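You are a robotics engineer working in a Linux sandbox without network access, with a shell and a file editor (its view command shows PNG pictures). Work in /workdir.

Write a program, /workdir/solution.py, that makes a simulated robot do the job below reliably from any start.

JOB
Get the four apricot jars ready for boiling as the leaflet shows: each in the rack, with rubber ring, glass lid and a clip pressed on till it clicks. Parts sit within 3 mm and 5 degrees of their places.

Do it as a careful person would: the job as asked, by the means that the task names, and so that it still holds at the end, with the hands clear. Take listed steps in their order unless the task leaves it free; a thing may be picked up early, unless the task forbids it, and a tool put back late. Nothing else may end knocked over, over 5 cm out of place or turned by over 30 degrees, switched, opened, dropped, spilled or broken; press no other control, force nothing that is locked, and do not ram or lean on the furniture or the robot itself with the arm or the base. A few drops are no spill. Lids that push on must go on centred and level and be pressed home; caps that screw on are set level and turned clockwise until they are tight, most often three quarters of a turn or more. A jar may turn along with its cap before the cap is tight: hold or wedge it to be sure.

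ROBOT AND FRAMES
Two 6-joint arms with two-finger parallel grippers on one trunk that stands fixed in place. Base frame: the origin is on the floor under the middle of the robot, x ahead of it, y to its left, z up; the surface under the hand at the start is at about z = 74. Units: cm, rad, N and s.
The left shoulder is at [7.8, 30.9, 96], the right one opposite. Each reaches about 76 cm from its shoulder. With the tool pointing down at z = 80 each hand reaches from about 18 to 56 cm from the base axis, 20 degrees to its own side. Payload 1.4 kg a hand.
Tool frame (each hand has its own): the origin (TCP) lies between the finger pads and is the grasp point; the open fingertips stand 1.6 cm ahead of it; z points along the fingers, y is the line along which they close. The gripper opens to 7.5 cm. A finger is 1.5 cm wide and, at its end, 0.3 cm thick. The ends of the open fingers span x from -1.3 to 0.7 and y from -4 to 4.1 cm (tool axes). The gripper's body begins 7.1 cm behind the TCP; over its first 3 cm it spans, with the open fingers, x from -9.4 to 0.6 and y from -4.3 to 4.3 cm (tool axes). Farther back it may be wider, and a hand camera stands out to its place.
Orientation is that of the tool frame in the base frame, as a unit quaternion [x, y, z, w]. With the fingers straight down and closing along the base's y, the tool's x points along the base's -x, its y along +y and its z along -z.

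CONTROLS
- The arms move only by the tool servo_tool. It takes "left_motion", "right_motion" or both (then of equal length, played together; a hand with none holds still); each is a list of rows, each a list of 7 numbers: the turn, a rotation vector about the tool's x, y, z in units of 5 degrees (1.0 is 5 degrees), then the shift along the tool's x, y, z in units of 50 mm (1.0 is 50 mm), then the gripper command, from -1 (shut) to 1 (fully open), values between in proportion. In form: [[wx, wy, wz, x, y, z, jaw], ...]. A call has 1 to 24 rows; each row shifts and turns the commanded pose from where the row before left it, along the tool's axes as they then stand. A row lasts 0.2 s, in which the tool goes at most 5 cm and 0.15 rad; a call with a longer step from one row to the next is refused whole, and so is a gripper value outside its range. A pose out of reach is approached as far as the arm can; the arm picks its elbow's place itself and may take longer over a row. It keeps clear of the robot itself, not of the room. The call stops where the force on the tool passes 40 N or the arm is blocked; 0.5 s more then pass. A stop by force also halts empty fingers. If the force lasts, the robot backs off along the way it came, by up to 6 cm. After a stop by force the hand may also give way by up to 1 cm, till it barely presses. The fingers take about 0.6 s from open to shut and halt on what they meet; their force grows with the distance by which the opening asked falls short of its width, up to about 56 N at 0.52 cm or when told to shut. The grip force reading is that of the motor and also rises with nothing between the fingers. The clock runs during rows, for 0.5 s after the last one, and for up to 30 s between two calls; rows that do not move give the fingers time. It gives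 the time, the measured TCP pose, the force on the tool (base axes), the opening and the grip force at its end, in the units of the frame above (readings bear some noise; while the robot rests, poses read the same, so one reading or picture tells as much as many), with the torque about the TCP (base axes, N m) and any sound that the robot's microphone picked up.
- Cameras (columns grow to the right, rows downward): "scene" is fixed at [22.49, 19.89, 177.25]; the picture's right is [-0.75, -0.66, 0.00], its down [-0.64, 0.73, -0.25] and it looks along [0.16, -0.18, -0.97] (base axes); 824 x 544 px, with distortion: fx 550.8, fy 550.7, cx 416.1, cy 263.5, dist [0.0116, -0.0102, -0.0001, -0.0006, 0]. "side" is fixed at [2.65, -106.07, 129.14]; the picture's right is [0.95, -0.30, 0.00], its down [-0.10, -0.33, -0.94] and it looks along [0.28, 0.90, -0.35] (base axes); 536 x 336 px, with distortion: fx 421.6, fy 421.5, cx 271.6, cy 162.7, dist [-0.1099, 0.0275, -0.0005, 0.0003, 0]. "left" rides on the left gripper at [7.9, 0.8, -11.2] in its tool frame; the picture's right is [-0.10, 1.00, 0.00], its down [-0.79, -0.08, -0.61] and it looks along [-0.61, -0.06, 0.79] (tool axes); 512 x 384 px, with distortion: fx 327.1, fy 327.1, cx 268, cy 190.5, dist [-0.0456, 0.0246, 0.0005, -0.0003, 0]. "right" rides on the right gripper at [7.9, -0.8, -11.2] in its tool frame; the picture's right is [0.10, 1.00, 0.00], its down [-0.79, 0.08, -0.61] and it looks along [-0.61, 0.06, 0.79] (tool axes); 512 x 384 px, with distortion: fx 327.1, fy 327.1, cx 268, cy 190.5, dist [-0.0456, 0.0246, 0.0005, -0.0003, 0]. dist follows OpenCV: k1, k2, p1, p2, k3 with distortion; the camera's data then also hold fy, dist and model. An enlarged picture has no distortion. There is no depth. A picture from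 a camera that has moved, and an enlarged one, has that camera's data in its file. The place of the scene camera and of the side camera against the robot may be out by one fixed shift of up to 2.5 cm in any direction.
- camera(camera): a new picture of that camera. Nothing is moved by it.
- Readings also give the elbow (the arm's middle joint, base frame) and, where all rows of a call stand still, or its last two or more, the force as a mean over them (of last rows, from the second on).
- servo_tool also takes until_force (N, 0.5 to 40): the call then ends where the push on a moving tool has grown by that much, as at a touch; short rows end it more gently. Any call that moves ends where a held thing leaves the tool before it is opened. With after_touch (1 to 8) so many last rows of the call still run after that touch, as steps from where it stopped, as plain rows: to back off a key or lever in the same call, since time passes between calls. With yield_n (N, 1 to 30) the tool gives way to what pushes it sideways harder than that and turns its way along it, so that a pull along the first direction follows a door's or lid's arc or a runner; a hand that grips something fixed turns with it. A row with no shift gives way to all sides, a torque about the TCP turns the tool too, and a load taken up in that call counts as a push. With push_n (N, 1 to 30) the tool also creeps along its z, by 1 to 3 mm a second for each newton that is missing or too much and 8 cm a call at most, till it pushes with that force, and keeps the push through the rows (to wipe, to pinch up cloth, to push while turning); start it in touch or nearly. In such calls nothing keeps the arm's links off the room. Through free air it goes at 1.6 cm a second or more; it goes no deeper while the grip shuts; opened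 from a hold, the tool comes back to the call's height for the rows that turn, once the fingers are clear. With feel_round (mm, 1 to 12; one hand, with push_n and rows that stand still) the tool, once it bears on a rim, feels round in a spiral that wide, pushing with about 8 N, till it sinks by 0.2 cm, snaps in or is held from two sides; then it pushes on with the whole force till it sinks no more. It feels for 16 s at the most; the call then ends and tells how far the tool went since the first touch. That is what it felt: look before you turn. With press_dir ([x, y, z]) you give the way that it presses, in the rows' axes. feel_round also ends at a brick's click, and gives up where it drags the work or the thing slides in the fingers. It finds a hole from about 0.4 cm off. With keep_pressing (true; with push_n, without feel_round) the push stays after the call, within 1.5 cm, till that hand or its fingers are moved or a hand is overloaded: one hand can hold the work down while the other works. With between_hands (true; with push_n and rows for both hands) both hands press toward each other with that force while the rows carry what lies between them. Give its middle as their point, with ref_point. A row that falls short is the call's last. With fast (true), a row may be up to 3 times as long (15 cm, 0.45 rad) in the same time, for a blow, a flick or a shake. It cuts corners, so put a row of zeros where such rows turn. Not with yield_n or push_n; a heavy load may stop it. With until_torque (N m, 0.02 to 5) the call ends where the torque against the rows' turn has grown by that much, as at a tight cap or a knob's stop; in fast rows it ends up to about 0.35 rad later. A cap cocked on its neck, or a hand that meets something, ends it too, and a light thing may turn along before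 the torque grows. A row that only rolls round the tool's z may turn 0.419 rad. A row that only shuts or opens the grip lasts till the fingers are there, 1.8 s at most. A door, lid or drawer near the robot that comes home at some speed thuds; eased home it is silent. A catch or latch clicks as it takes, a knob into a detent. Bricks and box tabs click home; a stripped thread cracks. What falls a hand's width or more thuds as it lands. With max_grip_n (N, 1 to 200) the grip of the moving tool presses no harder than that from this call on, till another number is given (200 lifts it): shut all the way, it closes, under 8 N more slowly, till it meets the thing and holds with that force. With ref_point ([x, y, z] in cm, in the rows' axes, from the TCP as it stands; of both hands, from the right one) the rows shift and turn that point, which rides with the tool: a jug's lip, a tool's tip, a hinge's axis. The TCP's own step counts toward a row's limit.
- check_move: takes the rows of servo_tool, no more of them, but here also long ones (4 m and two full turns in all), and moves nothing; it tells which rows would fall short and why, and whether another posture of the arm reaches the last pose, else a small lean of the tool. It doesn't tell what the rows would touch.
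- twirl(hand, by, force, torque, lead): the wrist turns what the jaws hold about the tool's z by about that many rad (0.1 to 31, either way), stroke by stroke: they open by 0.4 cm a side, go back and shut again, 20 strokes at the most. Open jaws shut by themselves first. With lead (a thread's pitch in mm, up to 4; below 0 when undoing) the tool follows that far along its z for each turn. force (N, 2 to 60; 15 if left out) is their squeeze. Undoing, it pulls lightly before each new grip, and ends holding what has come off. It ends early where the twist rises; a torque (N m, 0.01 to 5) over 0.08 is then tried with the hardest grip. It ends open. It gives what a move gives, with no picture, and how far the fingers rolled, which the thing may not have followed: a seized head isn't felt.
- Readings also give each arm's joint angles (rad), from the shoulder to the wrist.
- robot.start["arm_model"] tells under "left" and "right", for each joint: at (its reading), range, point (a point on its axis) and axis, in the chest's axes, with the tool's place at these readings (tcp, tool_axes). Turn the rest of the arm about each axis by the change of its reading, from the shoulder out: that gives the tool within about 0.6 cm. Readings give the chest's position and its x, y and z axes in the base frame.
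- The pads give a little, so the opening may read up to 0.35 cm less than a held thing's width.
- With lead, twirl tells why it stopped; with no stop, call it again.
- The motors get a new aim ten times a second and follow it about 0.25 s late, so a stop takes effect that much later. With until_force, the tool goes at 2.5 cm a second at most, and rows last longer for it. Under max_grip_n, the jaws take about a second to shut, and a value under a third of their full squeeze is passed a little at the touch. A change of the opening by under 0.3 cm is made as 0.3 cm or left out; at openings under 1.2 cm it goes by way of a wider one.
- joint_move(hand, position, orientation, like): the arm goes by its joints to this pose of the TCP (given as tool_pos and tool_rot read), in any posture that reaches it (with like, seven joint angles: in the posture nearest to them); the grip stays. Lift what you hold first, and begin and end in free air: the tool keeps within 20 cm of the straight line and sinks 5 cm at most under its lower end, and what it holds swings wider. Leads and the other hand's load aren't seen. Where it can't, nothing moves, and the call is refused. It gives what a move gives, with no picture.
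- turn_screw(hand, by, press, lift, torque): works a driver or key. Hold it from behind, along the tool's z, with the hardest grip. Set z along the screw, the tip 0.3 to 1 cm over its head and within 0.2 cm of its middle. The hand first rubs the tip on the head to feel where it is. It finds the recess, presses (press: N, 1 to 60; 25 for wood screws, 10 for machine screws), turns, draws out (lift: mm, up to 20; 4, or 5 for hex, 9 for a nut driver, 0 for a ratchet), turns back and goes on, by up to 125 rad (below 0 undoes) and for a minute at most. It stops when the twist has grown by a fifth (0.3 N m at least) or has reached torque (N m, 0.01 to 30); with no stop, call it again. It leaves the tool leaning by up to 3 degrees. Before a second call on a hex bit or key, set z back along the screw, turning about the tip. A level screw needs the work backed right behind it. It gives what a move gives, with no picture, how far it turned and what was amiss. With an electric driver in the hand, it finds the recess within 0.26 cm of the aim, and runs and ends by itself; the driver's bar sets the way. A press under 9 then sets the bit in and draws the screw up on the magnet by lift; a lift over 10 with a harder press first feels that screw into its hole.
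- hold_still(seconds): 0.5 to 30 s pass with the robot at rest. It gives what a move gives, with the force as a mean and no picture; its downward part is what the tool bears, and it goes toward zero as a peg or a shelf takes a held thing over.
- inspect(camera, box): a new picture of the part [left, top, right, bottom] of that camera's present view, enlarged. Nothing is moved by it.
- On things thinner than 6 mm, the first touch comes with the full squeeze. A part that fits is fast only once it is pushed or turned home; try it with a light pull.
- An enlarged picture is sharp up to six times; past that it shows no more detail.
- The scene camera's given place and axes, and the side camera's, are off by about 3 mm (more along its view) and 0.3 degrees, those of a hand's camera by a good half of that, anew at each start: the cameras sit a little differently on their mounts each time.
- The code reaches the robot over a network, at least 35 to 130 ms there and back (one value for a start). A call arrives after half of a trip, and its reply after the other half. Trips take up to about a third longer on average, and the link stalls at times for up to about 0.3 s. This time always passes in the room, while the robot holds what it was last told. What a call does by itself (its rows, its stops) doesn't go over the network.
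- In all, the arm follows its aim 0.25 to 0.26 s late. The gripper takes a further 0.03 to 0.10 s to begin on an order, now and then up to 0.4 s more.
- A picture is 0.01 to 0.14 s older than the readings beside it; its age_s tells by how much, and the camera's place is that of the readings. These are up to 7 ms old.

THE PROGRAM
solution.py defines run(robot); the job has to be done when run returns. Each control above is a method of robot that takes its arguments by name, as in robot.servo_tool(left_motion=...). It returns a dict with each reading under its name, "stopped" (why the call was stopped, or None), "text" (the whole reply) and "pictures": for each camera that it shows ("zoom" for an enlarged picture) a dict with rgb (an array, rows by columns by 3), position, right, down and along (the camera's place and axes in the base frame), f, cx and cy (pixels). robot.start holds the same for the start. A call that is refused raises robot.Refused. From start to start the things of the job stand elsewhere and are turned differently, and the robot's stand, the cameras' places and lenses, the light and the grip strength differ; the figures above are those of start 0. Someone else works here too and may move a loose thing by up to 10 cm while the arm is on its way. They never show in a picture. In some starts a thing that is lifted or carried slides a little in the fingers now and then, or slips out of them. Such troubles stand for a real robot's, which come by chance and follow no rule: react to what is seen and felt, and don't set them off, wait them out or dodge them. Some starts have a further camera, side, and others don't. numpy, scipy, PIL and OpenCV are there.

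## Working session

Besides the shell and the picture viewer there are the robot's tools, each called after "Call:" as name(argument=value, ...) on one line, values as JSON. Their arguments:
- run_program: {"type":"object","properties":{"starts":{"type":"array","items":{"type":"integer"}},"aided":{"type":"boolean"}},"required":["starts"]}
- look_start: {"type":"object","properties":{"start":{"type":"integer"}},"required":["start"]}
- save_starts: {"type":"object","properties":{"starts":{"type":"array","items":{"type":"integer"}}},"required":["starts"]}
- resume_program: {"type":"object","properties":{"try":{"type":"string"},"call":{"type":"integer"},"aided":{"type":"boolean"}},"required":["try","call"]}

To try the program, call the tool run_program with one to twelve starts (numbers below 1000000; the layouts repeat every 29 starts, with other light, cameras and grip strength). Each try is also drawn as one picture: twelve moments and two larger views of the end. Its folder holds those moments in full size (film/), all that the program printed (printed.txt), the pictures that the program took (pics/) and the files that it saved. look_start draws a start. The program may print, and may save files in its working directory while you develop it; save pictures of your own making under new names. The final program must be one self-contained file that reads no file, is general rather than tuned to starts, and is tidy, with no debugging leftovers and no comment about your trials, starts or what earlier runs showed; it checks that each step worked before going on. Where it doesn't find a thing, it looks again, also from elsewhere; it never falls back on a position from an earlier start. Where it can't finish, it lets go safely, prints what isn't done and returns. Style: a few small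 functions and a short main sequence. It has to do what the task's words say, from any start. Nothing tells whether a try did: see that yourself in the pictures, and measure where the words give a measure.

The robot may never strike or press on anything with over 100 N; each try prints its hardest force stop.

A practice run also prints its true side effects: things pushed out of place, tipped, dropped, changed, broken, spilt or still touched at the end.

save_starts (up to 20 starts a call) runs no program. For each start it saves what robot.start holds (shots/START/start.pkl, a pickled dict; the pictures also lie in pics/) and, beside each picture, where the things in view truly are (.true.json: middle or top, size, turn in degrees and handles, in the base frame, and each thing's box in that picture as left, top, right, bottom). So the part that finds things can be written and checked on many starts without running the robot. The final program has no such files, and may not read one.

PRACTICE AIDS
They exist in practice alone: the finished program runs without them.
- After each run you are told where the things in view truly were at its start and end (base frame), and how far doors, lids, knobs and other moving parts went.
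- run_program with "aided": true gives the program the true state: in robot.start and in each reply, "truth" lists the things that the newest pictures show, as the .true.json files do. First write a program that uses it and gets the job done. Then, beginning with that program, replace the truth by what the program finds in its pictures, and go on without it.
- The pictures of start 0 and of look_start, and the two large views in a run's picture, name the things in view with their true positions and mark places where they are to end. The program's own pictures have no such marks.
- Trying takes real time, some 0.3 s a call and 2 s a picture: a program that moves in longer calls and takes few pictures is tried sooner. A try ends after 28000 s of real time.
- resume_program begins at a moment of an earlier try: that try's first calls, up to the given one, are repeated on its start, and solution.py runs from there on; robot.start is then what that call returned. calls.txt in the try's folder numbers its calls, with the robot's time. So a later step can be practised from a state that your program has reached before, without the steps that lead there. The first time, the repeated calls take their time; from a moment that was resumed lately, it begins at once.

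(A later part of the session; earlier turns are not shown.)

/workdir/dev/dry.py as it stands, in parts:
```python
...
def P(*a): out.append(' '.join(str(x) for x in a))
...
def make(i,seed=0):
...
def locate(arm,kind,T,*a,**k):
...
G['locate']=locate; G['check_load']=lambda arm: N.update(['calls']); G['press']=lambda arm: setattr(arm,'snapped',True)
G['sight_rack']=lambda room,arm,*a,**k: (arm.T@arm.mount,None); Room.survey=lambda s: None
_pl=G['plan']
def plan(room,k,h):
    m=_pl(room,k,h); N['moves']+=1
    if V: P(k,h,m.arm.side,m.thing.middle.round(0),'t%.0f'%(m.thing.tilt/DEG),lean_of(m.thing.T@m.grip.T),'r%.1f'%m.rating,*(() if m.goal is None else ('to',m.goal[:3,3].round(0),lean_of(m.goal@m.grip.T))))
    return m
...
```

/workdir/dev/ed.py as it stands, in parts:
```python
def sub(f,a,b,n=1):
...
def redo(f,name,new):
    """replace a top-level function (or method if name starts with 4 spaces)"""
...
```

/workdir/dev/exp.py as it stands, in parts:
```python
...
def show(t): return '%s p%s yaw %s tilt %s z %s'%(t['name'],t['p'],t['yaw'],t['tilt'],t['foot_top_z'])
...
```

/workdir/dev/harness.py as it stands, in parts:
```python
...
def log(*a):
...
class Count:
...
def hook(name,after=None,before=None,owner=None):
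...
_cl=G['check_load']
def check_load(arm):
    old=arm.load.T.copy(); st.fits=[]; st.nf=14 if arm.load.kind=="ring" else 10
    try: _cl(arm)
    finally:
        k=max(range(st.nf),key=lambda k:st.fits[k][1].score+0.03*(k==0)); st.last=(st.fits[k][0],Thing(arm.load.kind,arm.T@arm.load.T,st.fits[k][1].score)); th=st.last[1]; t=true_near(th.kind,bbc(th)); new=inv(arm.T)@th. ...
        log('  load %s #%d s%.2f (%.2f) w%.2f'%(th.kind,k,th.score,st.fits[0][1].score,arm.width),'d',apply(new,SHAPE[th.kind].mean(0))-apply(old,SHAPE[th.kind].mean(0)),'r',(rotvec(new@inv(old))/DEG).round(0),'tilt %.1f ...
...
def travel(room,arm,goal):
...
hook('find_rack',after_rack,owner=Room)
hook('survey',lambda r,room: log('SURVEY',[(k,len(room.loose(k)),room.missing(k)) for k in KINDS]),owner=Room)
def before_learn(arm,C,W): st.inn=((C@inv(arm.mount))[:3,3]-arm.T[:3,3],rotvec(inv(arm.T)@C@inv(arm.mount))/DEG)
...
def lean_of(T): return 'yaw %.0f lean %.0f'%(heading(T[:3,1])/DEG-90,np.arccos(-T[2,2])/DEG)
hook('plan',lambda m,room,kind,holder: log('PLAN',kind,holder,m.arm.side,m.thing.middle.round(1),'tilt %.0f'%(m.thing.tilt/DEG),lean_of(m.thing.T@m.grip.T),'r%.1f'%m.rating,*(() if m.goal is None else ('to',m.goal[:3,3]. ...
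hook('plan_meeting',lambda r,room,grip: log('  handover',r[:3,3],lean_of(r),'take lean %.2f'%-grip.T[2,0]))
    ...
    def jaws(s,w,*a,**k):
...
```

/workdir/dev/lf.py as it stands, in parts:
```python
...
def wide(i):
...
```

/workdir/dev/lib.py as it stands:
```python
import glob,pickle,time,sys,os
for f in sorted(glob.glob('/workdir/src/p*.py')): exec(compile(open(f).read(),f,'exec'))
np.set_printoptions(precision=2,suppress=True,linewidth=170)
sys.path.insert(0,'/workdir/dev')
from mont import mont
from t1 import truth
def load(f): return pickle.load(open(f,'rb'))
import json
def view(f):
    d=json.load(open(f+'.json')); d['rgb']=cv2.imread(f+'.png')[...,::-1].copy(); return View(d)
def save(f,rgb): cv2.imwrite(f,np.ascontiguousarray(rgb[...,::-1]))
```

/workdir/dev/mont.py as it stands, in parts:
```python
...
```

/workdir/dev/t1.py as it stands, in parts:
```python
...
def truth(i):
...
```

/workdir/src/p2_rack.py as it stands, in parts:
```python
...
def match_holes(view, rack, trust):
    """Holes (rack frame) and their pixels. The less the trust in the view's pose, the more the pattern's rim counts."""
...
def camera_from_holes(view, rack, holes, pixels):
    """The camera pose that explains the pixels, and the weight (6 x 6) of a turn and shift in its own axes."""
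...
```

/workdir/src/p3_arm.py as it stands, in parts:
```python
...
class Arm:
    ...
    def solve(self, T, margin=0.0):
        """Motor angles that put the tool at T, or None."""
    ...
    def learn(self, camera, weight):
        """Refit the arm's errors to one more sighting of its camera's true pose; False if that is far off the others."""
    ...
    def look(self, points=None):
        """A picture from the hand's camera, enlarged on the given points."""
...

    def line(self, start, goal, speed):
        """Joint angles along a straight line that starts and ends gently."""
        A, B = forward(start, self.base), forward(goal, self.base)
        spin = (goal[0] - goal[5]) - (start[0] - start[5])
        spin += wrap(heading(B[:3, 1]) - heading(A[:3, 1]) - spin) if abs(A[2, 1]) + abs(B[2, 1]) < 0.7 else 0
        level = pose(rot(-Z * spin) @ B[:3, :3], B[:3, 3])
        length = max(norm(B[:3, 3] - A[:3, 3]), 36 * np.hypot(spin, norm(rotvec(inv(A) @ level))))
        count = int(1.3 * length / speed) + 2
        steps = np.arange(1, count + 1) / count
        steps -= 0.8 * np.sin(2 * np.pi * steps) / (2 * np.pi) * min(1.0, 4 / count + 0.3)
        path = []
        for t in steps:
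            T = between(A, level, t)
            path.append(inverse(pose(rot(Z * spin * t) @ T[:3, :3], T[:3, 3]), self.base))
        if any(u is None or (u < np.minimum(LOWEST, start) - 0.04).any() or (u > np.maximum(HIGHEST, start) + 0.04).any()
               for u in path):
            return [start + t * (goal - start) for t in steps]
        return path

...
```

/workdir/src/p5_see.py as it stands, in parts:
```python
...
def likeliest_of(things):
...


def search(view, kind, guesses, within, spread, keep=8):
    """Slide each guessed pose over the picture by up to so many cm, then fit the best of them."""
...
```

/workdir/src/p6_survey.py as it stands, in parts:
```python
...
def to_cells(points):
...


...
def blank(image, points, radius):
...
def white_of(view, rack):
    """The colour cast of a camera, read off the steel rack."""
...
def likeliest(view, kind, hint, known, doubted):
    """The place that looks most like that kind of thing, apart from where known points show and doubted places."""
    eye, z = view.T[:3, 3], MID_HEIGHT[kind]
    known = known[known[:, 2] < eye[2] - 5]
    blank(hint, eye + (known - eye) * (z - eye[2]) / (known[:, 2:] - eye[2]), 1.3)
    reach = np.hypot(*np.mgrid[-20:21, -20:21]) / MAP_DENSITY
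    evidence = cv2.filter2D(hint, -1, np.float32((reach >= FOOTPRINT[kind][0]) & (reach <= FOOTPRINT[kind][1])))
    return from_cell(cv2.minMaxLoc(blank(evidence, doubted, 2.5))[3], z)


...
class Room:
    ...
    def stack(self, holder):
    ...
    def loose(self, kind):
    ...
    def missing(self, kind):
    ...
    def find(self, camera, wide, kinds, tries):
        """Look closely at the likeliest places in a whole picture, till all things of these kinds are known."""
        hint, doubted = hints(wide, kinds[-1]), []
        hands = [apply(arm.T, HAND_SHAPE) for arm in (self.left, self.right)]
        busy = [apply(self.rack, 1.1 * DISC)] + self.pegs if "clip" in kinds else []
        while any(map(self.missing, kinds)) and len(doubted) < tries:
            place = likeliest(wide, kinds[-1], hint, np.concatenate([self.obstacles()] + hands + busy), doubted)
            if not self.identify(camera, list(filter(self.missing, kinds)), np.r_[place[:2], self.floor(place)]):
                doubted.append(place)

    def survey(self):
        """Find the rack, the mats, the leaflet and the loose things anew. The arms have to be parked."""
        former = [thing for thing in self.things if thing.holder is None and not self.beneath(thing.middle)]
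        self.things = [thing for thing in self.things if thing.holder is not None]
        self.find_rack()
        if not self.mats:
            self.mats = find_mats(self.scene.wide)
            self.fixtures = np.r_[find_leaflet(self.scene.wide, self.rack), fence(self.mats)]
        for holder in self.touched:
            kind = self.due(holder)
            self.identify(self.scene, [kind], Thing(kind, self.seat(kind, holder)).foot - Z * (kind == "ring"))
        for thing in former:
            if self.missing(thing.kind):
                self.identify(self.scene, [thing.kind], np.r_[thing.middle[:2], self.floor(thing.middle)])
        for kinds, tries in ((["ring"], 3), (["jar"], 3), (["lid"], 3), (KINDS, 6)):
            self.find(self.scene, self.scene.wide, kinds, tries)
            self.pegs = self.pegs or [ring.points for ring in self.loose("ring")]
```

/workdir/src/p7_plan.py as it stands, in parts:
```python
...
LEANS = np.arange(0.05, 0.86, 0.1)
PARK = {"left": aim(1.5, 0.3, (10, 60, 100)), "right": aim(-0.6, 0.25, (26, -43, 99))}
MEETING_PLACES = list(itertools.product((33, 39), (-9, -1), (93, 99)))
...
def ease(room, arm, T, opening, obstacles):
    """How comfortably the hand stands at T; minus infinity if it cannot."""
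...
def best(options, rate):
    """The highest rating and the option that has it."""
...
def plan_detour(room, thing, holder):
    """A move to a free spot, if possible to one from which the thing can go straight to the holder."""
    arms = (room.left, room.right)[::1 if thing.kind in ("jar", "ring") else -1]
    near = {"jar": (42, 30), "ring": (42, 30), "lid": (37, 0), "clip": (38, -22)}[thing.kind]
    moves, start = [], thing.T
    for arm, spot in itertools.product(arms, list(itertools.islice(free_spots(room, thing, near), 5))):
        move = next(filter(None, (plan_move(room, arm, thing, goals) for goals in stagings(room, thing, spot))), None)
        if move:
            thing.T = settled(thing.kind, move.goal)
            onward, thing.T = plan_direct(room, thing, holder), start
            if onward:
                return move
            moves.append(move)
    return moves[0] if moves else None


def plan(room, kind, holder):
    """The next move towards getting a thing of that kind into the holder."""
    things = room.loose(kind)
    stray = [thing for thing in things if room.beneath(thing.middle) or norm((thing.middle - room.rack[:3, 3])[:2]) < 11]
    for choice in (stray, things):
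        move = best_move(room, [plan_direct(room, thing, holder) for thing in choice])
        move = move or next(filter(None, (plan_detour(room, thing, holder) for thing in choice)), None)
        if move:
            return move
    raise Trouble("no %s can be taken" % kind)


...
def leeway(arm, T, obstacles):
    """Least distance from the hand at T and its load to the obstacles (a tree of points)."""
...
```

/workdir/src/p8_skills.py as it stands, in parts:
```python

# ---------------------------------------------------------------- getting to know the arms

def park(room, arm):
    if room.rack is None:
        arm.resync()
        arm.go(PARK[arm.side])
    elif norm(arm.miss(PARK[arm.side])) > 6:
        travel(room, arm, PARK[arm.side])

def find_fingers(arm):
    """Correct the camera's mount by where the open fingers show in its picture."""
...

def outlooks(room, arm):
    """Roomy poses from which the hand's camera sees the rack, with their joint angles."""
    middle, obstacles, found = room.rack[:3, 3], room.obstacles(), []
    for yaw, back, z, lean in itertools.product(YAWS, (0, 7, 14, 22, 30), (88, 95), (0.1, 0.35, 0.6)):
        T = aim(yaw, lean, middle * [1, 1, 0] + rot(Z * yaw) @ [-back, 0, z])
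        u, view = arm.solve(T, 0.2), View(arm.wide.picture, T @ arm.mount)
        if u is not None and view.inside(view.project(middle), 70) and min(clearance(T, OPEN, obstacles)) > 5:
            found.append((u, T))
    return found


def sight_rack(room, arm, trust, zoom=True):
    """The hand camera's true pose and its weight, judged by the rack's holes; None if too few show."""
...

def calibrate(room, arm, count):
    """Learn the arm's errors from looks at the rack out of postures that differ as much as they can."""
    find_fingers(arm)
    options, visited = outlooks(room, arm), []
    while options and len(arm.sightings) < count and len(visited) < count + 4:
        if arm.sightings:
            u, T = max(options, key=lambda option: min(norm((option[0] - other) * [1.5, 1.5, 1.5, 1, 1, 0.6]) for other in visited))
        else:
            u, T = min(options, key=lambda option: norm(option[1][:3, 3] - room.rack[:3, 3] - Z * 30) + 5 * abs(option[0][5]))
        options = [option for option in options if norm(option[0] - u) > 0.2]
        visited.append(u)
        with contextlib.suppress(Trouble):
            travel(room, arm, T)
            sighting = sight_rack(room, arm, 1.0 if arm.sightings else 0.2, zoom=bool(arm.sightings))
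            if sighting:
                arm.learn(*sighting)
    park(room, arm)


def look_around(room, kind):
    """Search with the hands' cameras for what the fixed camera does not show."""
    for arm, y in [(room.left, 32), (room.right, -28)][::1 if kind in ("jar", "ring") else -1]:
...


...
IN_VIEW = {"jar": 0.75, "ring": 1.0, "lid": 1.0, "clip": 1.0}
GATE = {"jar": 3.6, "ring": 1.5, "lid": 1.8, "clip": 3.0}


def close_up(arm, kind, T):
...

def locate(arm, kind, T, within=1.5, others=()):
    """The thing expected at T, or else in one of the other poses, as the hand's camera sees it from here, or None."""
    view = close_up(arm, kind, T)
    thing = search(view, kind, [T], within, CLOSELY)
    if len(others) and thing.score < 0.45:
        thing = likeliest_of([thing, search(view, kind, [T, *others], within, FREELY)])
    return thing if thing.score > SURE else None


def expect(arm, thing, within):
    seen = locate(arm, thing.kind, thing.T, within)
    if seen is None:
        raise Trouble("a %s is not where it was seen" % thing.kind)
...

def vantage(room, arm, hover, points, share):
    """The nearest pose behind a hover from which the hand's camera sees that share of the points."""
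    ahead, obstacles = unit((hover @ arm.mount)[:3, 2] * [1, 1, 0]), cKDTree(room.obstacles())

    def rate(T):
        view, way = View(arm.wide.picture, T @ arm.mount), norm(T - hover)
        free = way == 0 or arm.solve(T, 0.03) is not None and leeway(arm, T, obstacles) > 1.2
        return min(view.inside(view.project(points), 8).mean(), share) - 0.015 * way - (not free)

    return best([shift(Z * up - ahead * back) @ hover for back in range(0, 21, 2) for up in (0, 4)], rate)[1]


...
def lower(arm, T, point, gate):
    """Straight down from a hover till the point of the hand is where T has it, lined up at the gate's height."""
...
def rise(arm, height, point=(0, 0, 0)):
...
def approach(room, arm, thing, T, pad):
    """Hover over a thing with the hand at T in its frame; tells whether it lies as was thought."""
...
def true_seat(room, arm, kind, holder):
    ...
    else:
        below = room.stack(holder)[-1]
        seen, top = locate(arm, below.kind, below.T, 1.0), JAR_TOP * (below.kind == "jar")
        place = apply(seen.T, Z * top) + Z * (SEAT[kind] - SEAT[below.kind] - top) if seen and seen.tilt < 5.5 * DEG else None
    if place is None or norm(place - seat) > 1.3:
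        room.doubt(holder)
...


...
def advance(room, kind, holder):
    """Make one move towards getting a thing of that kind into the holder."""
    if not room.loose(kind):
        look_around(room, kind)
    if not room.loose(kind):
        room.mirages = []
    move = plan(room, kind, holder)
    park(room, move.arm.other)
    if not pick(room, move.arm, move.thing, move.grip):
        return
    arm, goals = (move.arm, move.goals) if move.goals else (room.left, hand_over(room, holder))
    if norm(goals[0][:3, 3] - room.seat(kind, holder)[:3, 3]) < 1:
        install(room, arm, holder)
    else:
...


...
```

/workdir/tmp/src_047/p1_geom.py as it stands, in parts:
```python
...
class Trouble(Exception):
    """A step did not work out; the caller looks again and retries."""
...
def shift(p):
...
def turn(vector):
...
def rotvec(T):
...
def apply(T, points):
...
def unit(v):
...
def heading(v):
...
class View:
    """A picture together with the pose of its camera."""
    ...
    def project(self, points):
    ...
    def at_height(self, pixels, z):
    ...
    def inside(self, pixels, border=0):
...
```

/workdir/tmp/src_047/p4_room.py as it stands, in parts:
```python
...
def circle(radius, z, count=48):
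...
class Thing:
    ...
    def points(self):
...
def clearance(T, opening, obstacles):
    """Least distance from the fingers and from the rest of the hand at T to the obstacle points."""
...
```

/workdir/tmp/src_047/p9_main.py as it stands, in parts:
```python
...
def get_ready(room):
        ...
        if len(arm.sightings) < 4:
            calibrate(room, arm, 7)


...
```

View /workdir/runs/049_start58/pics/014_zoom.png

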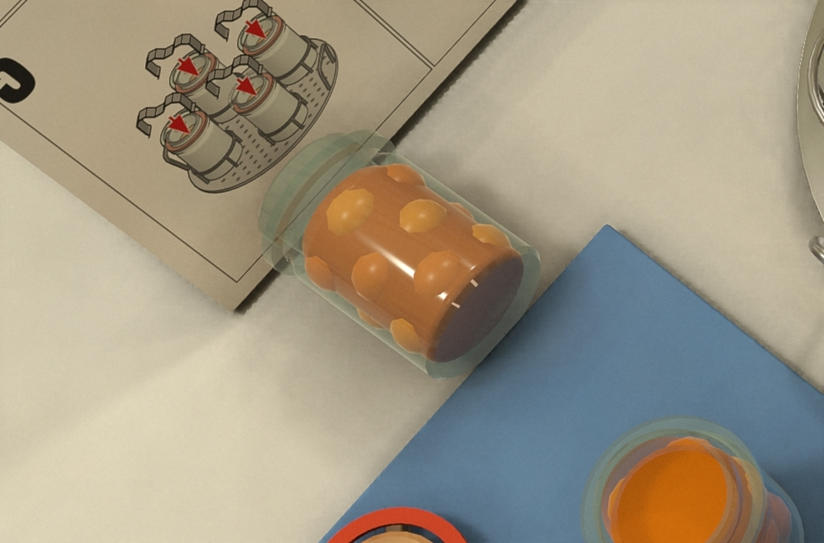

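```bash
cd /workdir; cat > tmp/e.py <<'E'
from ed import *
redo('p8','outlooks','''def outlooks(room, arm, spot):
    """Roomy poses from which the hand's camera sees a spot, with their joint angles."""
    obstacles, found = room.obstacles(), []
    for yaw, back, z, lean in itertools.product(YAWS, (0, 7, 14, 22, 30), (88, 95), (-0.15, 0.1, 0.35, 0.6)):
        T = aim(yaw, lean, spot * [1, 1, 0] + rot(Z * yaw) @ [-back, 0, z])
        u = arm.solve(T, 0.2)
        if u is not None and arm.sees(T, spot, 70) and min(clearance(T, OPEN, obstacles)) > 5:
            found.append((u, T))
    return found


def overview(arm, options, spot):
    """The outlook that shows most of a spot's surroundings, and from as near above as may be."""
    return max(options, key=lambda option: 40 * arm.sees(option[1], spot + circle(14, 0), 0).mean()
               - norm((option[1] @ arm.mount)[:2, 3] - spot[:2]) - 3 * abs(option[0][5]))
''')
redo('p8','sight_rack','''def sight_rack(room, arm, trust):
    """The hand camera's true pose and its weight, judged by the rack's holes; None if too few show."""
    view = arm.look(apply(room.rack, circle(12 if arm.sightings else 17, 0)))
    match = match_holes(view, room.rack, trust)
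    if match is None or len(match[0]) < 12:
        return None
    arm.white = white_of(view, room.rack) if not arm.sightings else arm.white
    return camera_from_holes(view, room.rack, *match)
''')
redo('p8','calibrate','''def calibrate(room, arm):
    """Learn the arm's errors from looks at the rack out of postures that differ as much as they can.
    Where the looks disagree, it begins anew."""
    find_fingers(arm)
    options, visited, odd = outlooks(room, arm, room.rack[:3, 3]), [], 0
    while options and len(arm.sightings) < SIGHTINGS and len(visited) < 2 * SIGHTINGS + 2:
        if arm.sightings:
            u, T = max(options, key=lambda option: min(norm((option[0] - other) * TELLING) for other in visited))
        else:
            u, T = overview(arm, options, room.rack[:3, 3])
        options = [option for option in options if norm(option[0] - u) > 0.2]
        visited.append(u)
        with contextlib.suppress(Trouble):
            travel(room, arm, T)
            sighting = sight_rack(room, arm, 1.0 if arm.sightings else 0.2)
            odd += sighting is not None and not arm.learn(*sighting)
        if odd == 2:
            arm.sightings, arm.error, odd = [], 0 * arm.error, 0
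    park(room, arm)
''')
redo('p8','look_around','''def look_around(room):
    """Search with the hands' cameras for what the fixed camera does not show."""
    for spot in SEARCH_SPOTS:
        arm = room.left if spot[1] > 0 else room.right
        options = outlooks(room, arm, spot) if any(map(room.missing, KINDS)) else []
        if options:
            with contextlib.suppress(Trouble):
                park(room, arm.other)
                travel(room, arm, overview(arm, options, spot)[1])
                room.scan(arm, arm.look(), 2)
''')
sub('p8','''# ---------------------------------------------------------------- getting to know the arms

''','''# ---------------------------------------------------------------- getting to know the arms

SIGHTINGS = 7
TELLING = np.array([1.5, 1.5, 1.5, 1, 1, 0.6])
SEARCH_SPOTS = np.array([(x, y, MAT) for x, y in [(24, 26), (24, -2), (24, -26), (45, -25), (62, -15), (45, 5), (62, 25), (45, 40)]])


''')
sub('p3','''    def line(self, start, goal, speed):''','''    def sees(self, T, points, border):
        """Which points the hand's camera has in its picture, and not behind a held lid, with the tool at T."""
        view = View(self.wide.picture, T @ self.mount)
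        pixels = view.project(points)
        if self.load and self.load.kind == "lid":
            lid = apply(T, self.load.middle)
            return view.inside(pixels, border) & (norm(view.at_height(pixels, lid[2]) - lid, axis=1) > RIM)
        return view.inside(pixels, border)

    def line(self, start, goal, speed):''')
sub('p3','''        length = max(norm(B[:3, 3] - A[:3, 3]), 36 * np.hypot(spin, norm(rotvec(inv(A) @ level))))
''','''        length = max(norm(B[:3, 3] - A[:3, 3]), 36 * np.hypot(spin, norm(rotvec(inv(A) @ level))), 25 * np.abs(goal - start).max())
''')
redo('p8','vantage','''def vantage(room, arm, hover, points, share):
    """The nearest pose behind or before a hover from which the hand's camera sees that share of the points."""
    ahead, obstacles = unit((hover @ arm.mount)[:3, 2] * [1, 1, 0]), cKDTree(room.obstacles())

    def rate(T):
        way = norm(T - hover)
        free = way == 0 or arm.solve(T, 0.03) is not None and leeway(arm, T, obstacles) > 1.2
        return min(arm.sees(T, points, 8).mean(), share) - 0.015 * way - (not free)

    return best([shift(Z * up - ahead * back) @ hover for back in range(-4, 21, 2) for up in (0, 4)], rate)[1]
''')
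sub('p8','''        below = room.stack(holder)[-1]
''','''        below = room.stack(holder)[-1]
        if kind == "lid":
            travel(room, arm, vantage(room, arm, arm.T, below.points, 0.55))
''')
redo('p8','locate','''def locate(arm, kind, T, within=1.5, others=()):
    """The thing expected at T, or else in one of the other poses, as the hand's camera sees it from here.
    None if two pictures do not show it."""
    for _ in range(2):
        view = close_up(arm, kind, T)
        thing = search(view, kind, [T], within, CLOSELY)
        if len(others) and thing.score < 0.45:
            thing = likeliest_of([thing, search(view, kind, [T, *others], within, FREELY)])
        if thing.score > SURE:
            return thing
    return None
''')
sub('p8','''    if not room.loose(kind):
        look_around(room, kind)
    if not room.loose(kind):
        room.mirages = []
''','''    if not room.loose(kind):
        room.mirages = []
        raise Trouble("no %s is in sight" % kind)
''')
sub('p6','''        busy = [apply(self.rack, 1.1 * DISC)] + self.pegs if "clip" in kinds else []
''','''        busy = [apply(self.rack, 1.1 * DISC)] + self.pegs if "clip" in kinds else []
''')
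sub('p6','''    def survey(self):''','''    def scan(self, camera, wide, tries):
        """Search a whole picture for the missing things. The rings that are found first show where their pegs stand."""
        for kinds in (["ring"], ["jar"], ["lid"], KINDS):
            if any(map(self.missing, kinds)):
                self.find(camera, wide, kinds, tries * (1 + ("clip" in kinds)))
            for ring in self.loose("ring"):
                if len(self.pegs) < len(HOLDERS) and all(norm(peg.mean(0) - ring.middle) > 4 for peg in self.pegs):
                    self.pegs.append(ring.points)

    def survey(self):''')
sub('p6','''        for kinds, tries in ((["ring"], 3), (["jar"], 3), (["lid"], 3), (KINDS, 6)):
            self.find(self.scene, self.scene.wide, kinds, tries)
            self.pegs = self.pegs or [ring.points for ring in self.loose("ring")]
''','''        self.scan(self.scene, self.scene.wide, 3)
''')
sub('p9','''            calibrate(room, arm, 7)
''','''            calibrate(room, arm)
    look_around(room)
''')
sub('p7','''"left": aim(1.5, 0.3, (10, 60, 100))''','''"left": aim(2.05, 0.3, (-8, 61, 100))''')
sub('/workdir/dev/harness.py',"hook('survey',","hook('scan',lambda r,room,cam,*a: cam is room.scene or log('SCAN',cam.side,cam.T[:3,3].round(0),[(k,len(room.loose(k)),room.missing(k)) for k in KINDS]),owner=Room)\nhook('survey',")
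E
dev/py tmp/e.py; cat > tmp/a.py <<'E'
import dry
from lib import *
for i in (23,10,24):
    r=dry.make(i); print(i,r.left.u,r.right.u)
    for arm in (r.left,r.right):
        t=time.time(); o=outlooks(r,arm,r.rack[:3,3]); u,T=overview(arm,o,r.rack[:3,3]); print(' rack',arm.side,len(o),T[:3,3]-r.rack[:3,3],dry.lean_of(T),arm.sees(T,r.rack[:3,3]+circle(14,0),0).mean(),u,'%.1f'%(time.time()-t))
    for spot in SEARCH_SPOTS:
        arm=r.left if spot[1]>0 else r.right
        o=outlooks(r,arm,spot)
        if not o: print(spot,'none'); continue
        u,T=overview(arm,o,spot); print(' ',spot,len(o),T[:3,3].round(0),(T@arm.mount)[:3,3].round(0),dry.lean_of(T),'%.2f'%arm.sees(T,spot+circle(14,0),0).mean(),u)
        try: park(r,arm.other); travel(r,arm,T)
        except Trouble as e: print(e)
E
dev/py tmp/a.py; tail -15 dev/dry.py
```

```text
23 [ 1.99  0.15  1.57  1.12 -0.02 -0.05] [-0.58 -0.19  1.94  1.14  0.01  0.02]
 rack left 136 [-6.76  1.81 13.1 ] yaw -15 lean 9 0.9375 [-0.31  0.43  1.74  1.12  0.01 -0.05] 0.2
 rack right 71 [ -7.   -12.12  13.1 ] yaw 60 lean 6 1.0 [ 0.94  0.89  0.94  1.22 -0.01 -0.1 ] 0.1
  [24.  26.  74.8] 2 [24. 26. 95.] [ 20.  21. 107.] yaw 60 lean 9 0.67 [ 0.09 -0.18  2.14  1.27  0.12 -0.95]
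  [24.  -2.  74.8] 83 [28. -8. 95.] [ 31. -13. 107.] yaw 120 lean 9 0.96 [ 0.99  0.26  1.69  1.27  0.13 -1.1 ]
  [ 24.  -26.   74.8] 1 [ 24. -26.  95.] [ 25. -32. 107.] yaw 90 lean 9 0.67 [ 0.54 -0.21  2.16  1.26  0.13 -1.02]
  [ 45.  -25.   74.8] 58 [ 41. -11.  88.] [ 39.  -6. 100.] yaw -75 lean 9 1.00 [ 0.31  0.51  1.61  1.01 -0.15  1.62]
  [ 62.  -15.   74.8] 57 [ 48. -19.  88.] [ 40. -22.  98.] yaw 15 lean 6 1.00 [ 0.26  0.79  1.1   1.14 -0.   -0.  ]
  [45.   5.  74.8] 147 [40.  0. 88.] [ 35.  -4. 100.] yaw 45 lean 9 0.94 [-0.57  0.83  1.09  1.26  0.15 -1.36]
  [62.  25.  74.8] 87 [48. 25. 88.] [39. 26. 98.] yaw 0 lean 6 1.00 [-0.11  0.71  1.24  1.09 -0.01 -0.11]
  [45.  40.  74.8] 110 [38. 28. 88.] [ 34.  23. 100.] yaw 60 lean 9 1.00 [ 0.11  0.42  1.76  1.06  0.12 -0.94]
10 [ 1.99  0.15  1.57  1.12 -0.02 -0.05] [-0.58 -0.19  1.95  1.14  0.01  0.02]
 rack left 78 [-12.12   7.    13.1 ] yaw -30 lean 6 1.0 [-0.46  0.79  1.12  1.14  0.01  0.07] 0.1
 rack right 78 [-12.12  -7.    13.1 ] yaw 30 lean 20 1.0 [0.6  0.68 1.3  0.81 0.03 0.07] 0.1
  [24.  26.  74.8] 2 [24. 26. 95.] [ 20.  21. 107.] yaw 60 lean 9 0.67 [ 0.09 -0.18  2.15  1.27  0.12 -0.95]
  [24.  -2.  74.8] 88 [28. -8. 95.] [ 31. -13. 107.] yaw 120 lean 9 0.98 [ 1.    0.26  1.69  1.26  0.13 -1.09]
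  [ 24.  -26.   74.8] 2 [ 24. -26.  95.] [ 20. -21. 107.] yaw -60 lean 9 0.67 [-0.09 -0.18  2.15  1.27 -0.12  0.95]
  [ 45.  -25.   74.8] 143 [ 38. -25.  88.] [ 32. -26. 100.] yaw 0 lean 9 0.94 [ 0.13  0.56  1.54  1.19 -0.02  0.13]
  [ 62.  -15.   74.8] 85 [ 48. -19.  88.] [ 40. -22.  98.] yaw 15 lean 6 1.00 [0.26 0.79 1.1  1.14 0.   0.  ]
  [45.   5.  74.8] 118 [40.  0. 88.] [ 35.  -4. 100.] yaw 45 lean 9 0.94 [-0.57  0.83  1.09  1.26  0.15 -1.36]
  [62.  25.  74.8] 61 [52. 35. 88.] [46. 42. 98.] yaw -45 lean 6 1.00 [0.06 0.88 0.94 1.25 0.07 0.85]
  [45.  40.  74.8] 117 [38. 38. 88.] [ 32.  37. 100.] yaw 15 lean 9 0.94 [ 0.25  0.6   1.48  1.21  0.   -0.01]
24 [ 1.99  0.15  1.57  1.12 -0.02 -0.05] [-0.58 -0.19  1.94  1.14  0.01  0.02]
 rack left 132 [-6.06  3.5  13.1 ] yaw -30 lean 9 0.9375 [-0.41  0.55  1.55  1.18 -0.02  0.12] 0.2
 rack right 89 [-9.9 -9.9 13.1] yaw 45 lean 6 1.0 [0.92 0.76 1.16 1.12 0.01 0.13] 0.1
  [24.  26.  74.8] 2 [24. 26. 95.] [ 20.  21. 107.] yaw 60 lean 9 0.67 [ 0.09 -0.18  2.14  1.27  0.12 -0.95]
  [24.  -2.  74.8] 88 [28. -8. 95.] [ 31. -13. 107.] yaw 120 lean 9 0.96 [ 0.99  0.26  1.69  1.27  0.13 -1.09]
  [ 24.  -26.   74.8] 2 [ 24. -26.  95.] [ 20. -21. 107.] yaw -60 lean 9 0.67 [-0.09 -0.18  2.14  1.27 -0.12  0.95]
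  [ 45.  -25.   74.8] 92 [ 38. -25.  88.] [ 32. -26. 100.] yaw 0 lean 9 0.94 [ 0.13  0.56  1.54  1.19 -0.02  0.13]
  [ 62.  -15.   74.8] 64 [ 48. -19.  88.] [ 40. -22.  98.] yaw 15 lean 6 1.00 [0.26 0.79 1.1  1.15 0.   0.  ]
  [45.   5.  74.8] 143 [40.  0. 88.] [ 35.  -4. 100.] yaw 45 lean 9 0.94 [-0.57  0.83  1.09  1.26  0.15 -1.36]
  [62.  25.  74.8] 70 [48. 21. 88.] [40. 20. 98.] yaw 15 lean 6 1.00 [-0.17  0.75  1.17  1.13 -0.04 -0.43]
  [45.  40.  74.8] 113 [40. 45. 88.] [ 36.  50. 100.] yaw -45 lean 9 0.94 [ 0.25  0.58  1.51  1.13 -0.13  1.04]
        k,h=open_steps(r)[0]; n=len(open_steps(r))
        try: advance(r,k,h)
        except Trouble as e:
            import traceback; tb=[f.name for f in traceback.extract_tb(sys.exc_info()[2])][2:]
            P('  !',k,h,e,'/'.join(tb),[t.middle.round(0) for t in r.loose(k)] if 'taken' in str(e) else '')
            for o in (r.scene,r.left,r.right): o.robot=None
            pickle.dump(r,open('/workdir/tmp/fail%d_%s.pkl'%(i,k),'wb'))
            th=r.left.load or r.right.load
            if th: r.things.append(th)
            else: th=r.loose(k)[0]
            r.settle(th,h)
            for a in (r.left,r.right): a.u=a.solve(PARK[a.side]); a.load=None
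    builtins.print('--',i,dict(N),'%.0fs'%(time.time()-t0),*['\n'+o for o in out],flush=True); out.clear()
if __name__=='__main__':
    for i in [int(a) for a in sys.argv[1:]]: job(i,int(os.environ.get('SEED',0)))
```

```bash
cd /workdir; cat > tmp/a.py <<'E'
import dry
from lib import *
def cover(spots):
    r=dry.make(23); g=np.array([(x,y,MAT) for x in range(75,17,-3) for y in range(54,-43,-3)]); c=np.full(len(g),'.',dtype='U1')
    for k,spot in enumerate(spots):
        arm=r.left if spot[1]>0 else r.right
        o=outlooks(r,arm,spot)
        if not o: print(spot,'none'); continue
        u,T=overview(arm,o,spot); eye=(T@arm.mount)[:3,3]
        s=arm.sees(T,g,30)&(norm(g[:,:2]-eye[:2],axis=1)<1.3*(eye[2]-MAT)); c[s&(c=='.')]=str(k)
    print('\n'.join(' '.join(l) for l in c.reshape(20,-1))); print()
cover(SEARCH_SPOTS)
cover(np.array([(x, y, MAT) for x, y in [(24, 14), (24, -12), (28, 38),(28,-34), (48, -25), (48, 5), (48, 35)]]))
E
dev/py tmp/a.py
```

```text
. . . . . . . . . . . . . . . . . . . . . . . . . . . . . . . . .
. . . . . . . . . . . . . . . . . . . . . . . . . . . . . . . . .
. . . . . . . . 6 6 6 6 . . . . . . . . . . 4 4 4 4 4 4 4 . . . .
. . . . . 6 6 6 6 6 6 6 6 6 6 . 5 5 5 5 4 4 4 4 3 3 3 4 4 4 4 . .
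. . . . 6 6 6 6 6 6 6 6 6 6 5 5 5 5 5 4 4 4 4 3 3 3 3 3 4 4 . . .
. . . . 6 6 6 0 0 0 0 6 5 5 5 5 5 5 4 4 4 3 3 3 3 3 3 3 3 4 . . .
. . . 7 6 0 0 0 0 0 0 5 5 5 5 5 5 4 4 4 3 3 3 3 3 3 3 3 3 3 . . .
. . 7 0 0 0 0 0 0 0 0 0 5 5 5 5 5 4 4 3 3 3 3 3 3 3 3 3 3 3 . . .
. 7 0 0 0 0 0 0 0 0 0 0 0 5 5 5 5 4 2 2 2 3 3 3 3 3 3 3 3 3 3 . .
. 0 0 0 0 0 0 0 0 0 0 0 0 5 5 5 5 2 2 2 2 2 2 2 2 3 3 3 3 3 3 . .
0 0 0 0 0 0 0 0 0 0 0 0 0 0 5 5 1 1 1 2 2 2 2 2 2 2 2 2 3 3 3 . .
0 0 0 0 0 0 0 0 0 0 0 0 0 0 0 1 1 1 1 1 2 2 2 2 2 2 2 2 3 3 3 . .
0 0 0 0 0 0 0 0 0 0 0 0 0 0 0 1 1 1 1 1 2 2 2 2 2 2 2 2 3 3 3 . .
0 0 0 0 0 0 0 0 0 0 0 0 0 0 0 1 1 1 1 1 1 2 2 2 2 2 2 2 3 3 3 . .
0 0 0 0 0 0 0 0 0 0 0 0 0 0 1 1 1 1 1 1 1 1 2 2 2 2 2 2 3 3 3 . .
0 0 0 0 0 0 0 0 0 0 0 0 0 1 1 1 1 1 1 1 1 1 2 2 2 2 2 2 2 3 3 . .
0 0 0 0 0 0 0 0 0 0 0 0 1 1 1 1 1 1 1 1 1 1 1 2 2 2 2 2 2 3 3 . .
0 0 0 0 0 0 0 0 0 0 0 0 1 1 1 1 1 1 1 1 1 1 1 1 2 2 2 2 2 . . . .
0 0 0 0 0 0 0 0 0 0 0 1 1 1 1 1 1 1 1 1 1 1 1 1 1 2 2 2 2 . . . .
0 0 0 0 0 0 0 0 0 0 1 1 1 1 1 1 1 1 1 1 1 1 1 1 1 2 2 2 2 . . . .

. . . . . . . . . . . . . . . . . . . . . . . . . . . . . . . . .
. . . . . . . 6 6 6 . . . . . . . . . . . . . . . . . . . . . . .
. . . . . 6 6 6 6 6 . . . . . . . . . . . . . . 4 4 4 . . . . . .
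. . . 6 6 6 6 6 6 6 6 . . . . . . . . . . . . 4 4 4 4 4 . . . . .
. . 6 6 6 6 6 6 6 6 6 6 5 5 5 5 . . . . . 4 4 4 4 4 4 4 4 . . . .
. . 6 6 6 6 6 6 6 6 6 6 5 5 5 5 5 5 5 . 4 4 4 4 4 4 4 4 4 4 . 3 3
. 6 2 2 2 2 2 2 6 6 6 5 5 5 5 5 5 5 5 4 4 4 4 4 4 4 4 4 4 4 3 3 3
6 2 2 2 2 2 2 2 2 2 6 5 5 5 5 5 5 5 5 4 4 4 4 4 4 4 4 4 3 3 3 3 3
6 2 2 2 2 2 2 2 2 2 2 2 5 5 5 5 5 5 1 1 1 1 1 1 1 1 1 3 3 3 3 3 3
6 2 2 2 2 2 2 2 2 2 2 2 2 5 5 5 1 1 0 0 0 1 1 1 1 1 1 1 1 3 3 3 3
2 2 2 2 2 2 2 2 2 2 2 2 2 0 0 0 0 0 0 0 0 0 1 1 1 1 1 1 1 1 1 3 3
2 2 2 2 2 2 2 2 2 2 0 0 0 0 0 0 0 0 0 0 0 0 1 1 1 1 1 1 1 1 1 1 3
2 2 2 2 2 2 2 2 2 2 0 0 0 0 0 0 0 0 0 0 0 0 0 1 1 1 1 1 1 1 1 1 3
2 2 2 2 2 2 2 2 2 2 0 0 0 0 0 0 0 0 0 0 0 0 0 1 1 1 1 1 1 1 1 3 3
2 2 2 2 2 2 2 2 2 2 0 0 0 0 0 0 0 0 0 0 0 0 0 1 1 1 1 1 1 1 1 3 3
2 2 2 2 2 2 2 2 2 2 0 0 0 0 0 0 0 0 0 0 0 0 0 1 1 1 1 1 1 1 1 3 3
2 2 2 2 2 2 2 2 2 2 0 0 0 0 0 0 0 0 0 0 0 0 0 0 1 1 1 1 1 1 1 3 3
. 2 2 2 2 2 2 2 2 2 0 0 0 0 0 0 0 0 0 0 0 0 0 0 1 1 1 1 1 1 3 3 3
. . 2 2 2 2 2 2 2 2 0 0 0 0 0 0 0 0 0 0 0 0 0 1 1 1 1 1 1 1 3 3 3
. . . . 2 2 2 2 2 2 0 0 0 0 0 0 0 0 0 0 0 0 0 1 1 1 1 1 1 1 3 3 3
```

```bash
cd /workdir; cat > tmp/e.py <<'E'
from ed import *
redo('p6','blank','''def blank(image, points, radii):
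    for cell, radius in zip(to_cells(points).tolist(), np.broadcast_to(radii, len(points))):
        cv2.circle(image, cell, int(radius * MAP_DENSITY), 0, -1)
    return image
''')
sub('p6','''    blank(hint, eye + (known - eye) * (z - eye[2]) / (known[:, 2:] - eye[2]), 1.3)
''','''    growth = (z - eye[2]) / (known[:, 2] - eye[2])
    blank(hint, eye + (known - eye) * growth[:, None], 1.3 * np.maximum(growth - 0.1, 1))
''')
E
dev/py tmp/e.py; V=1 dev/py dev/dry.py 3 2>&1 | tail -30 | cut -c1-170; dev/py -c "
from lib import *
for i in range(29):
    print(i,[(t['name'].split()[-1],t['centre']) for t in truth(i) if norm(np.array(t['centre'][:2])-[7.8,30.9*np.sign(t['centre'][1])])>56 and 'rack' not in t['name']])
" | grep -v '\[\]'
```

```text
-- 3 {'moves': 15, 'calls': 309, 'rows': 1230} 13s 
jar 3 left [39. 24. 79.] t0 yaw -15 lean 43 r9.1 to [60. -3. 75.] yaw -30 lean 43 
jar 1 left [47. 24. 79.] t0 yaw -15 lean 32 r9.4 to [60.  7. 75.] yaw -30 lean 32 
jar 2 left [54. 24. 79.] t0 yaw 0 lean 20 r9.7 to [50. -3. 75.] yaw -30 lean 20 
jar 0 left [62. 24. 79.] t0 yaw 0 lean 26 r9.6 to [50.  7. 75.] yaw -30 lean 26 
ring 3 left [47. 34. 76.] t0 yaw 0 lean 37 r8.8 to [60. -3. 83.] yaw -30 lean 37 
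ring 1 left [39. 34. 76.] t0 yaw 12 lean 32 r9.5 to [60.  7. 83.] yaw -18 lean 32 
ring 2 left [54. 34. 76.] t0 yaw 0 lean 20 r9.8 to [50. -3. 83.] yaw -45 lean 20 
ring 0 left [62. 34. 76.] t0 yaw 0 lean 26 r9.6 to [50.  7. 83.] yaw -30 lean 26 
lid 3 left [ 45. -19.  76.] t0 yaw -62 lean 40 r8.8 to [60. -3. 83.] yaw -15 lean 40 
lid 1 left [ 35. -13.  75.] t11 yaw -60 lean 38 r9.1 to [60.  7. 83.] yaw -30 lean 32 
lid 2 right [ 55. -16.  76.] t0 yaw 60 lean 20 r9.6 to [50. -3. 83.] yaw 30 lean 20 
  ! lid 0 no lid can be taken plan/plan [array([ 75., -22.,  75.])] 
clip 3 right [ 37. -36.  75.] t90 yaw 8 lean 14 r4.8 
    HO [39. -2. 99.] yaw 165 lean 90 take yaw -90 lean 43 0.75 
clip 1 right [ 32. -26.  75.] t90 yaw -60 lean 14 r4.6 
  ! clip 1 the left hand has no clear way park/travel  
clip 2 right [ 32. -26.  75.] t90 yaw -60 lean 14 r4.6 
    HO [33. -2. 93.] yaw 0 lean 75 take yaw -90 lean 41 0.45 
clip 0 right [ 56. -25.  76.] t90 yaw 62 lean 9 r8.0 to [ 39. -22.  76.] yaw -57 lean 9 
  ! clip 0 the left hand has no clear way park/travel 
0 [('lid', [66.7, -13.1, 74.6])]
1 [('lid', [58.6, -0.8, 75.4]), ('clip', [63.0, -12.0, 75.3])]
3 [('lid', [75.4, -22.1, 74.6])]
4 [('jar', [60.7, 51.0, 78.2]), ('lid', [59.4, -0.7, 74.6])]
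5 [('lid', [68.3, -18.2, 74.6])]
6 [('lid', [61.2, -11.4, 74.6])]
7 [('lid', [58.3, -4.4, 75.4])]
8 [('jar', [65.9, 40.2, 78.2]), ('lid', [66.6, -12.1, 74.6])]
9 [('jar', [71.3, 39.1, 78.2]), ('lid', [64.3, -9.2, 75.4])]
10 [('jar', [63.8, 25.1, 79.0]), ('lid', [69.0, -20.5, 74.6])]
11 [('jar', [65.3, 34.5, 78.2]), ('lid', [63.4, -10.2, 75.0]), ('clip', [63.2, -21.2, 75.4])]
12 [('lid', [64.7, -16.5, 74.6])]
13 [('jar', [63.5, 24.1, 78.6]), ('lid', [62.8, -17.5, 75.1])]
15 [('jar', [66.1, 22.9, 78.7]), ('lid', [67.8, -11.9, 75.0])]
17 [('jar', [63.9, 25.1, 78.6])]
19 [('jar', [65.6, 46.3, 79.0]), ('lid', [66.7, 1.1, 75.2]), ('ring', [62.2, 53.5, 75.9])]
20 [('jar', [69.1, 42.6, 78.2])]
21 [('jar', [70.6, 46.1, 78.2]), ('lid', [65.2, 2.6, 75.2]), ('ring', [62.2, 48.5, 75.9]), ('clip', [67.5, -15.9, 75.2])]
```

View /workdir/shots/3/pics/000_scene.png

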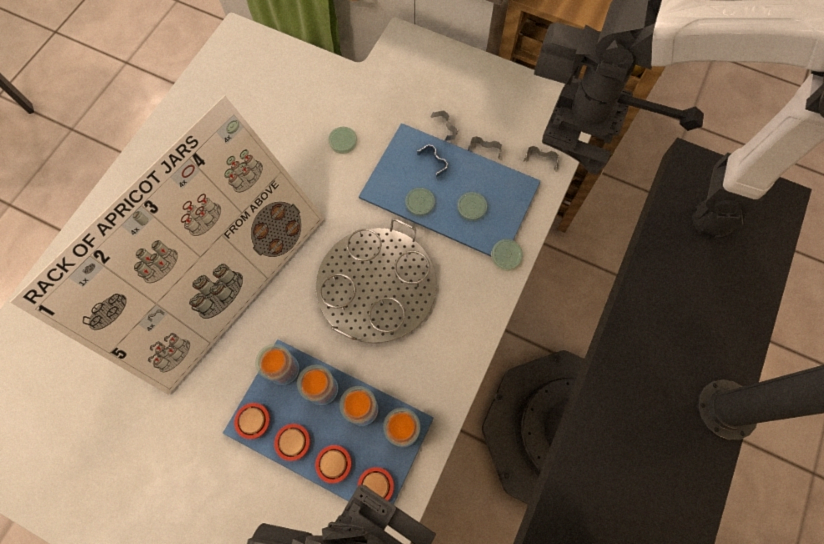

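```bash
cd /workdir; cat > tmp/e.py <<'E'
from ed import *
sub('p3','''        if any(u is None or (u < np.minimum(LOWEST, start) - 0.04).any() or (u > np.maximum(HIGHEST, start) + 0.04).any()
               for u in path):
''','''        low, high = np.minimum(LOWEST, start) - 0.04, np.maximum(HIGHEST, start) + 0.04
        if abs(goal[0] - start[0]) > 1.3 or any(u is None or (u < low).any() or (u > high).any() for u in path):
''')
sub('p3','''"""Joint angles along a straight line that starts and ends gently."""''','''"""Joint angles along a straight line, or else an arc round the shoulder, that starts and ends gently."""''')
sub('p7','''        if move:
            return move
    raise Trouble("no %s can be taken" % kind)
''','''        if move:
            return move
    return None
''')
sub('p7','''"""The next move towards getting a thing of that kind into the holder."""''','''"""The next move towards getting a thing of that kind into the holder; None if none can be taken."""''')
sub('p8','''def check_load(arm):''','''def draw_nearer(room, lid):
    """Slide a lid that lies too far for a grip towards the shoulder, with the shut fingers pressed on its top."""
    arm = min((room.left, room.right), key=lambda arm: norm(arm.base - lid.middle))
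    inward, obstacles = unit((arm.base - lid.middle) * [1, 1, 0]), room.obstacles(lid)
    touches = [aim(heading(-inward), lean, lid.middle + inward + Z * 0.6) @ turn(Z * roll) @ shift(-TIP)
               for lean in LEANS for roll in (0, 0.8, -0.8, 1.5, -1.5)]
    rating, T = best(touches, lambda T: ease(room, arm, T, 0, obstacles) + T[2, 2] ** 2)
    if rating == -np.inf:
        raise Trouble("a lid is out of reach")
    park(room, arm.other)
    arm.jaws(OPEN)
    before = lid.middle
    approach(room, arm, lid, inv(lid.T) @ T, TIP)
    T = shift(lid.middle - before) @ T
    arm.jaws(0, 10)
    lower(arm, T, TIP, 2.0)
    arm.go(shift(-Z * 2.5) @ T, shift(inward * 5.5 - Z * 2.5) @ T, speed=1)
    rise(arm, HOVER, TIP)
    lid.T = shift(inward * 4.5) @ lid.T


def check_load(arm):''')
sub('p8','''GATE = {"jar": 3.6, "ring": 1.5, "lid": 1.8, "clip": 3.0}
''','''GATE = {"jar": 3.6, "ring": 1.5, "lid": 1.8, "clip": 3.0}
TIP = np.array([0.1, 0, 1.55])
''')
sub('p8','''    move = plan(room, kind, holder)
    park(room, move.arm.other)
''','''    move = plan(room, kind, holder)
    if move is None and kind == "lid":
        return draw_nearer(room, room.loose(kind)[0])
    if move is None:
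        raise Trouble("no %s can be taken" % kind)
    park(room, move.arm.other)
''')
sub('/workdir/dev/harness.py',"hook('plan',lambda m,room,kind,holder: log(","hook('plan',lambda m,room,kind,holder: log('PLAN none',kind) if m is None else log(")
sub('/workdir/dev/dry.py',"    if V: P(k,h,m.arm.side","    if V and m: P(k,h,m.arm.side")
E
dev/py tmp/e.py; cat dev/dryall.sh; time dev/dryall.sh 2>&1 | cut -c1-150
```

```text
#!/bin/bash
L=${@:-$(seq 0 28)}
echo $L | tr ' ' '\n' | xargs -P2 -n3 /workdir/dev/py dev/dry.py 2>&1 | sed 's/\[ */[/g; s/  */ /g; s/ \]/]/g; s/array//g' | cut -c1-220
Traceback (most recent call last):
 File "/workdir/dev/dry.py", line 88, in <module>
 for i in [int(a) for a in sys.argv[1:]]: job(i,int(os.environ.get('SEED',0)))
 ~~~^^^^^^^^^^^^^^^^^^^^^^^^^^^^^^^^^
 File "/workdir/dev/dry.py", line 75, in job
 try: advance(r,k,h)
 ~~~~~~~^^^^^^^
 File "/workdir/src/p8_skills.py", line 418, in advance
 return draw_nearer(room, room.loose(kind)[0])
 File "/workdir/src/p8_skills.py", line 242, in draw_nearer
 arm.jaws(0, 10)
 ~~~~~~~~^^^^^^^
 File "/workdir/dev/dry.py", line 47, in jaws
 def jaws(s,w,force=200,rows=1): N['calls']+=1; s.asked=w; s.width=w if w else s.want
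 ^^^^^^
AttributeError: 'Arm' object has no attribute 'want'
-- 0 {'moves': 19, 'calls': 444, 'rows': 1920} 18s 
 poor view true_seat ring 0.70
-- 6 {'moves': 19, 'calls': 454, 'rows': 1965} 18s
-- 1 {'moves': 17, 'calls': 386, 'rows': 1640} 18s 
 ! clip 0 the clip cannot be set down as it is held set_down/carry 
-- 7 {'moves': 16, 'calls': 373, 'rows': 1467} 17s 
 ! clip 2 the right hand has no clear way hand_over/travel 
-- 2 {'moves': 17, 'calls': 395, 'rows': 1616} 18s
-- 8 {'moves': 16, 'calls': 401, 'rows': 1735} 15s
-- 9 {'moves': 17, 'calls': 382, 'rows': 1549} 13s 
 poor view true_seat ring 0.70 
 ! clip 1 the left hand has no clear way park/travel 
-- 12 {'moves': 17, 'calls': 327, 'rows': 1266} 14s 
 ! lid 2 the left hand has no clear way park/travel 
 ! clip 1 the left hand has no clear way park/travel 
 ! clip 0 the left hand has no clear way park/travel 
-- 10 {'moves': 17, 'calls': 365, 'rows': 1458} 14s 
 poor view true_seat ring 0.64 
 ! lid 2 the left hand has no clear way park/travel 
 ! clip 2 the left hand has no clear way park/travel 
-- 13 {'moves': 17, 'calls': 381, 'rows': 1557} 16s 
 ! clip 2 the left hand has no clear way park/travel 
-- 11 {'moves': 16, 'calls': 401, 'rows': 1769} 17s
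-- 14 {'moves': 17, 'calls': 411, 'rows': 1852} 22s
-- 15 {'moves': 20, 'calls': 419, 'rows': 1738} 18s 
 ! lid 0 the left hand has no clear way park/travel 
 ! clip 2 the left hand has no clear way park/travel 
-- 18 {'moves': 17, 'calls': 424, 'rows': 1917} 21s
-- 16 {'moves': 18, 'calls': 439, 'rows': 1952} 23s 
 poor view true_seat ring 0.70
-- 19 {'moves': 18, 'calls': 446, 'rows': 1962} 15s
-- 17 {'moves': 16, 'calls': 369, 'rows': 1492} 16s 
 poor view true_seat ring 0.66 
 ! clip 1 the left hand has no clear way park/travel 
-- 20 {'moves': 16, 'calls': 398, 'rows': 1665} 18s 
 poor view true_seat ring 0.70
-- 21 {'moves': 17, 'calls': 406, 'rows': 1743} 16s 
 ! clip 2 the right hand has no clear way hand_over/park/travel 
-- 24 {'moves': 18, 'calls': 434, 'rows': 1895} 21s 
 poor view true_seat ring 0.68
-- 22 {'moves': 18, 'calls': 431, 'rows': 1891} 21s
-- 25 {'moves': 17, 'calls': 422, 'rows': 1810} 17s
-- 23 {'moves': 17, 'calls': 382, 'rows': 1548} 20s 
 ! clip 2 the clip cannot be set down as it is held set_down/carry 
-- 26 {'moves': 17, 'calls': 412, 'rows': 1805} 20s
-- 27 {'moves': 16, 'calls': 400, 'rows': 1698} 20s
-- 28 {'moves': 17, 'calls': 353, 'rows': 1526} 18s 
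 ! jar 3 the left hand has no clear way pick/approach/travel 
 ! jar 1 the left hand has no clear way pick/approach/travel 
 ! jar 2 the left hand has no clear way pick/approach/travel 
 ! jar 0 the left hand has no clear way pick/approach/travel 
 poor view true_seat ring 0.66
real	4m10.770s
user	7m54.279s
sys	0m0.836s
```

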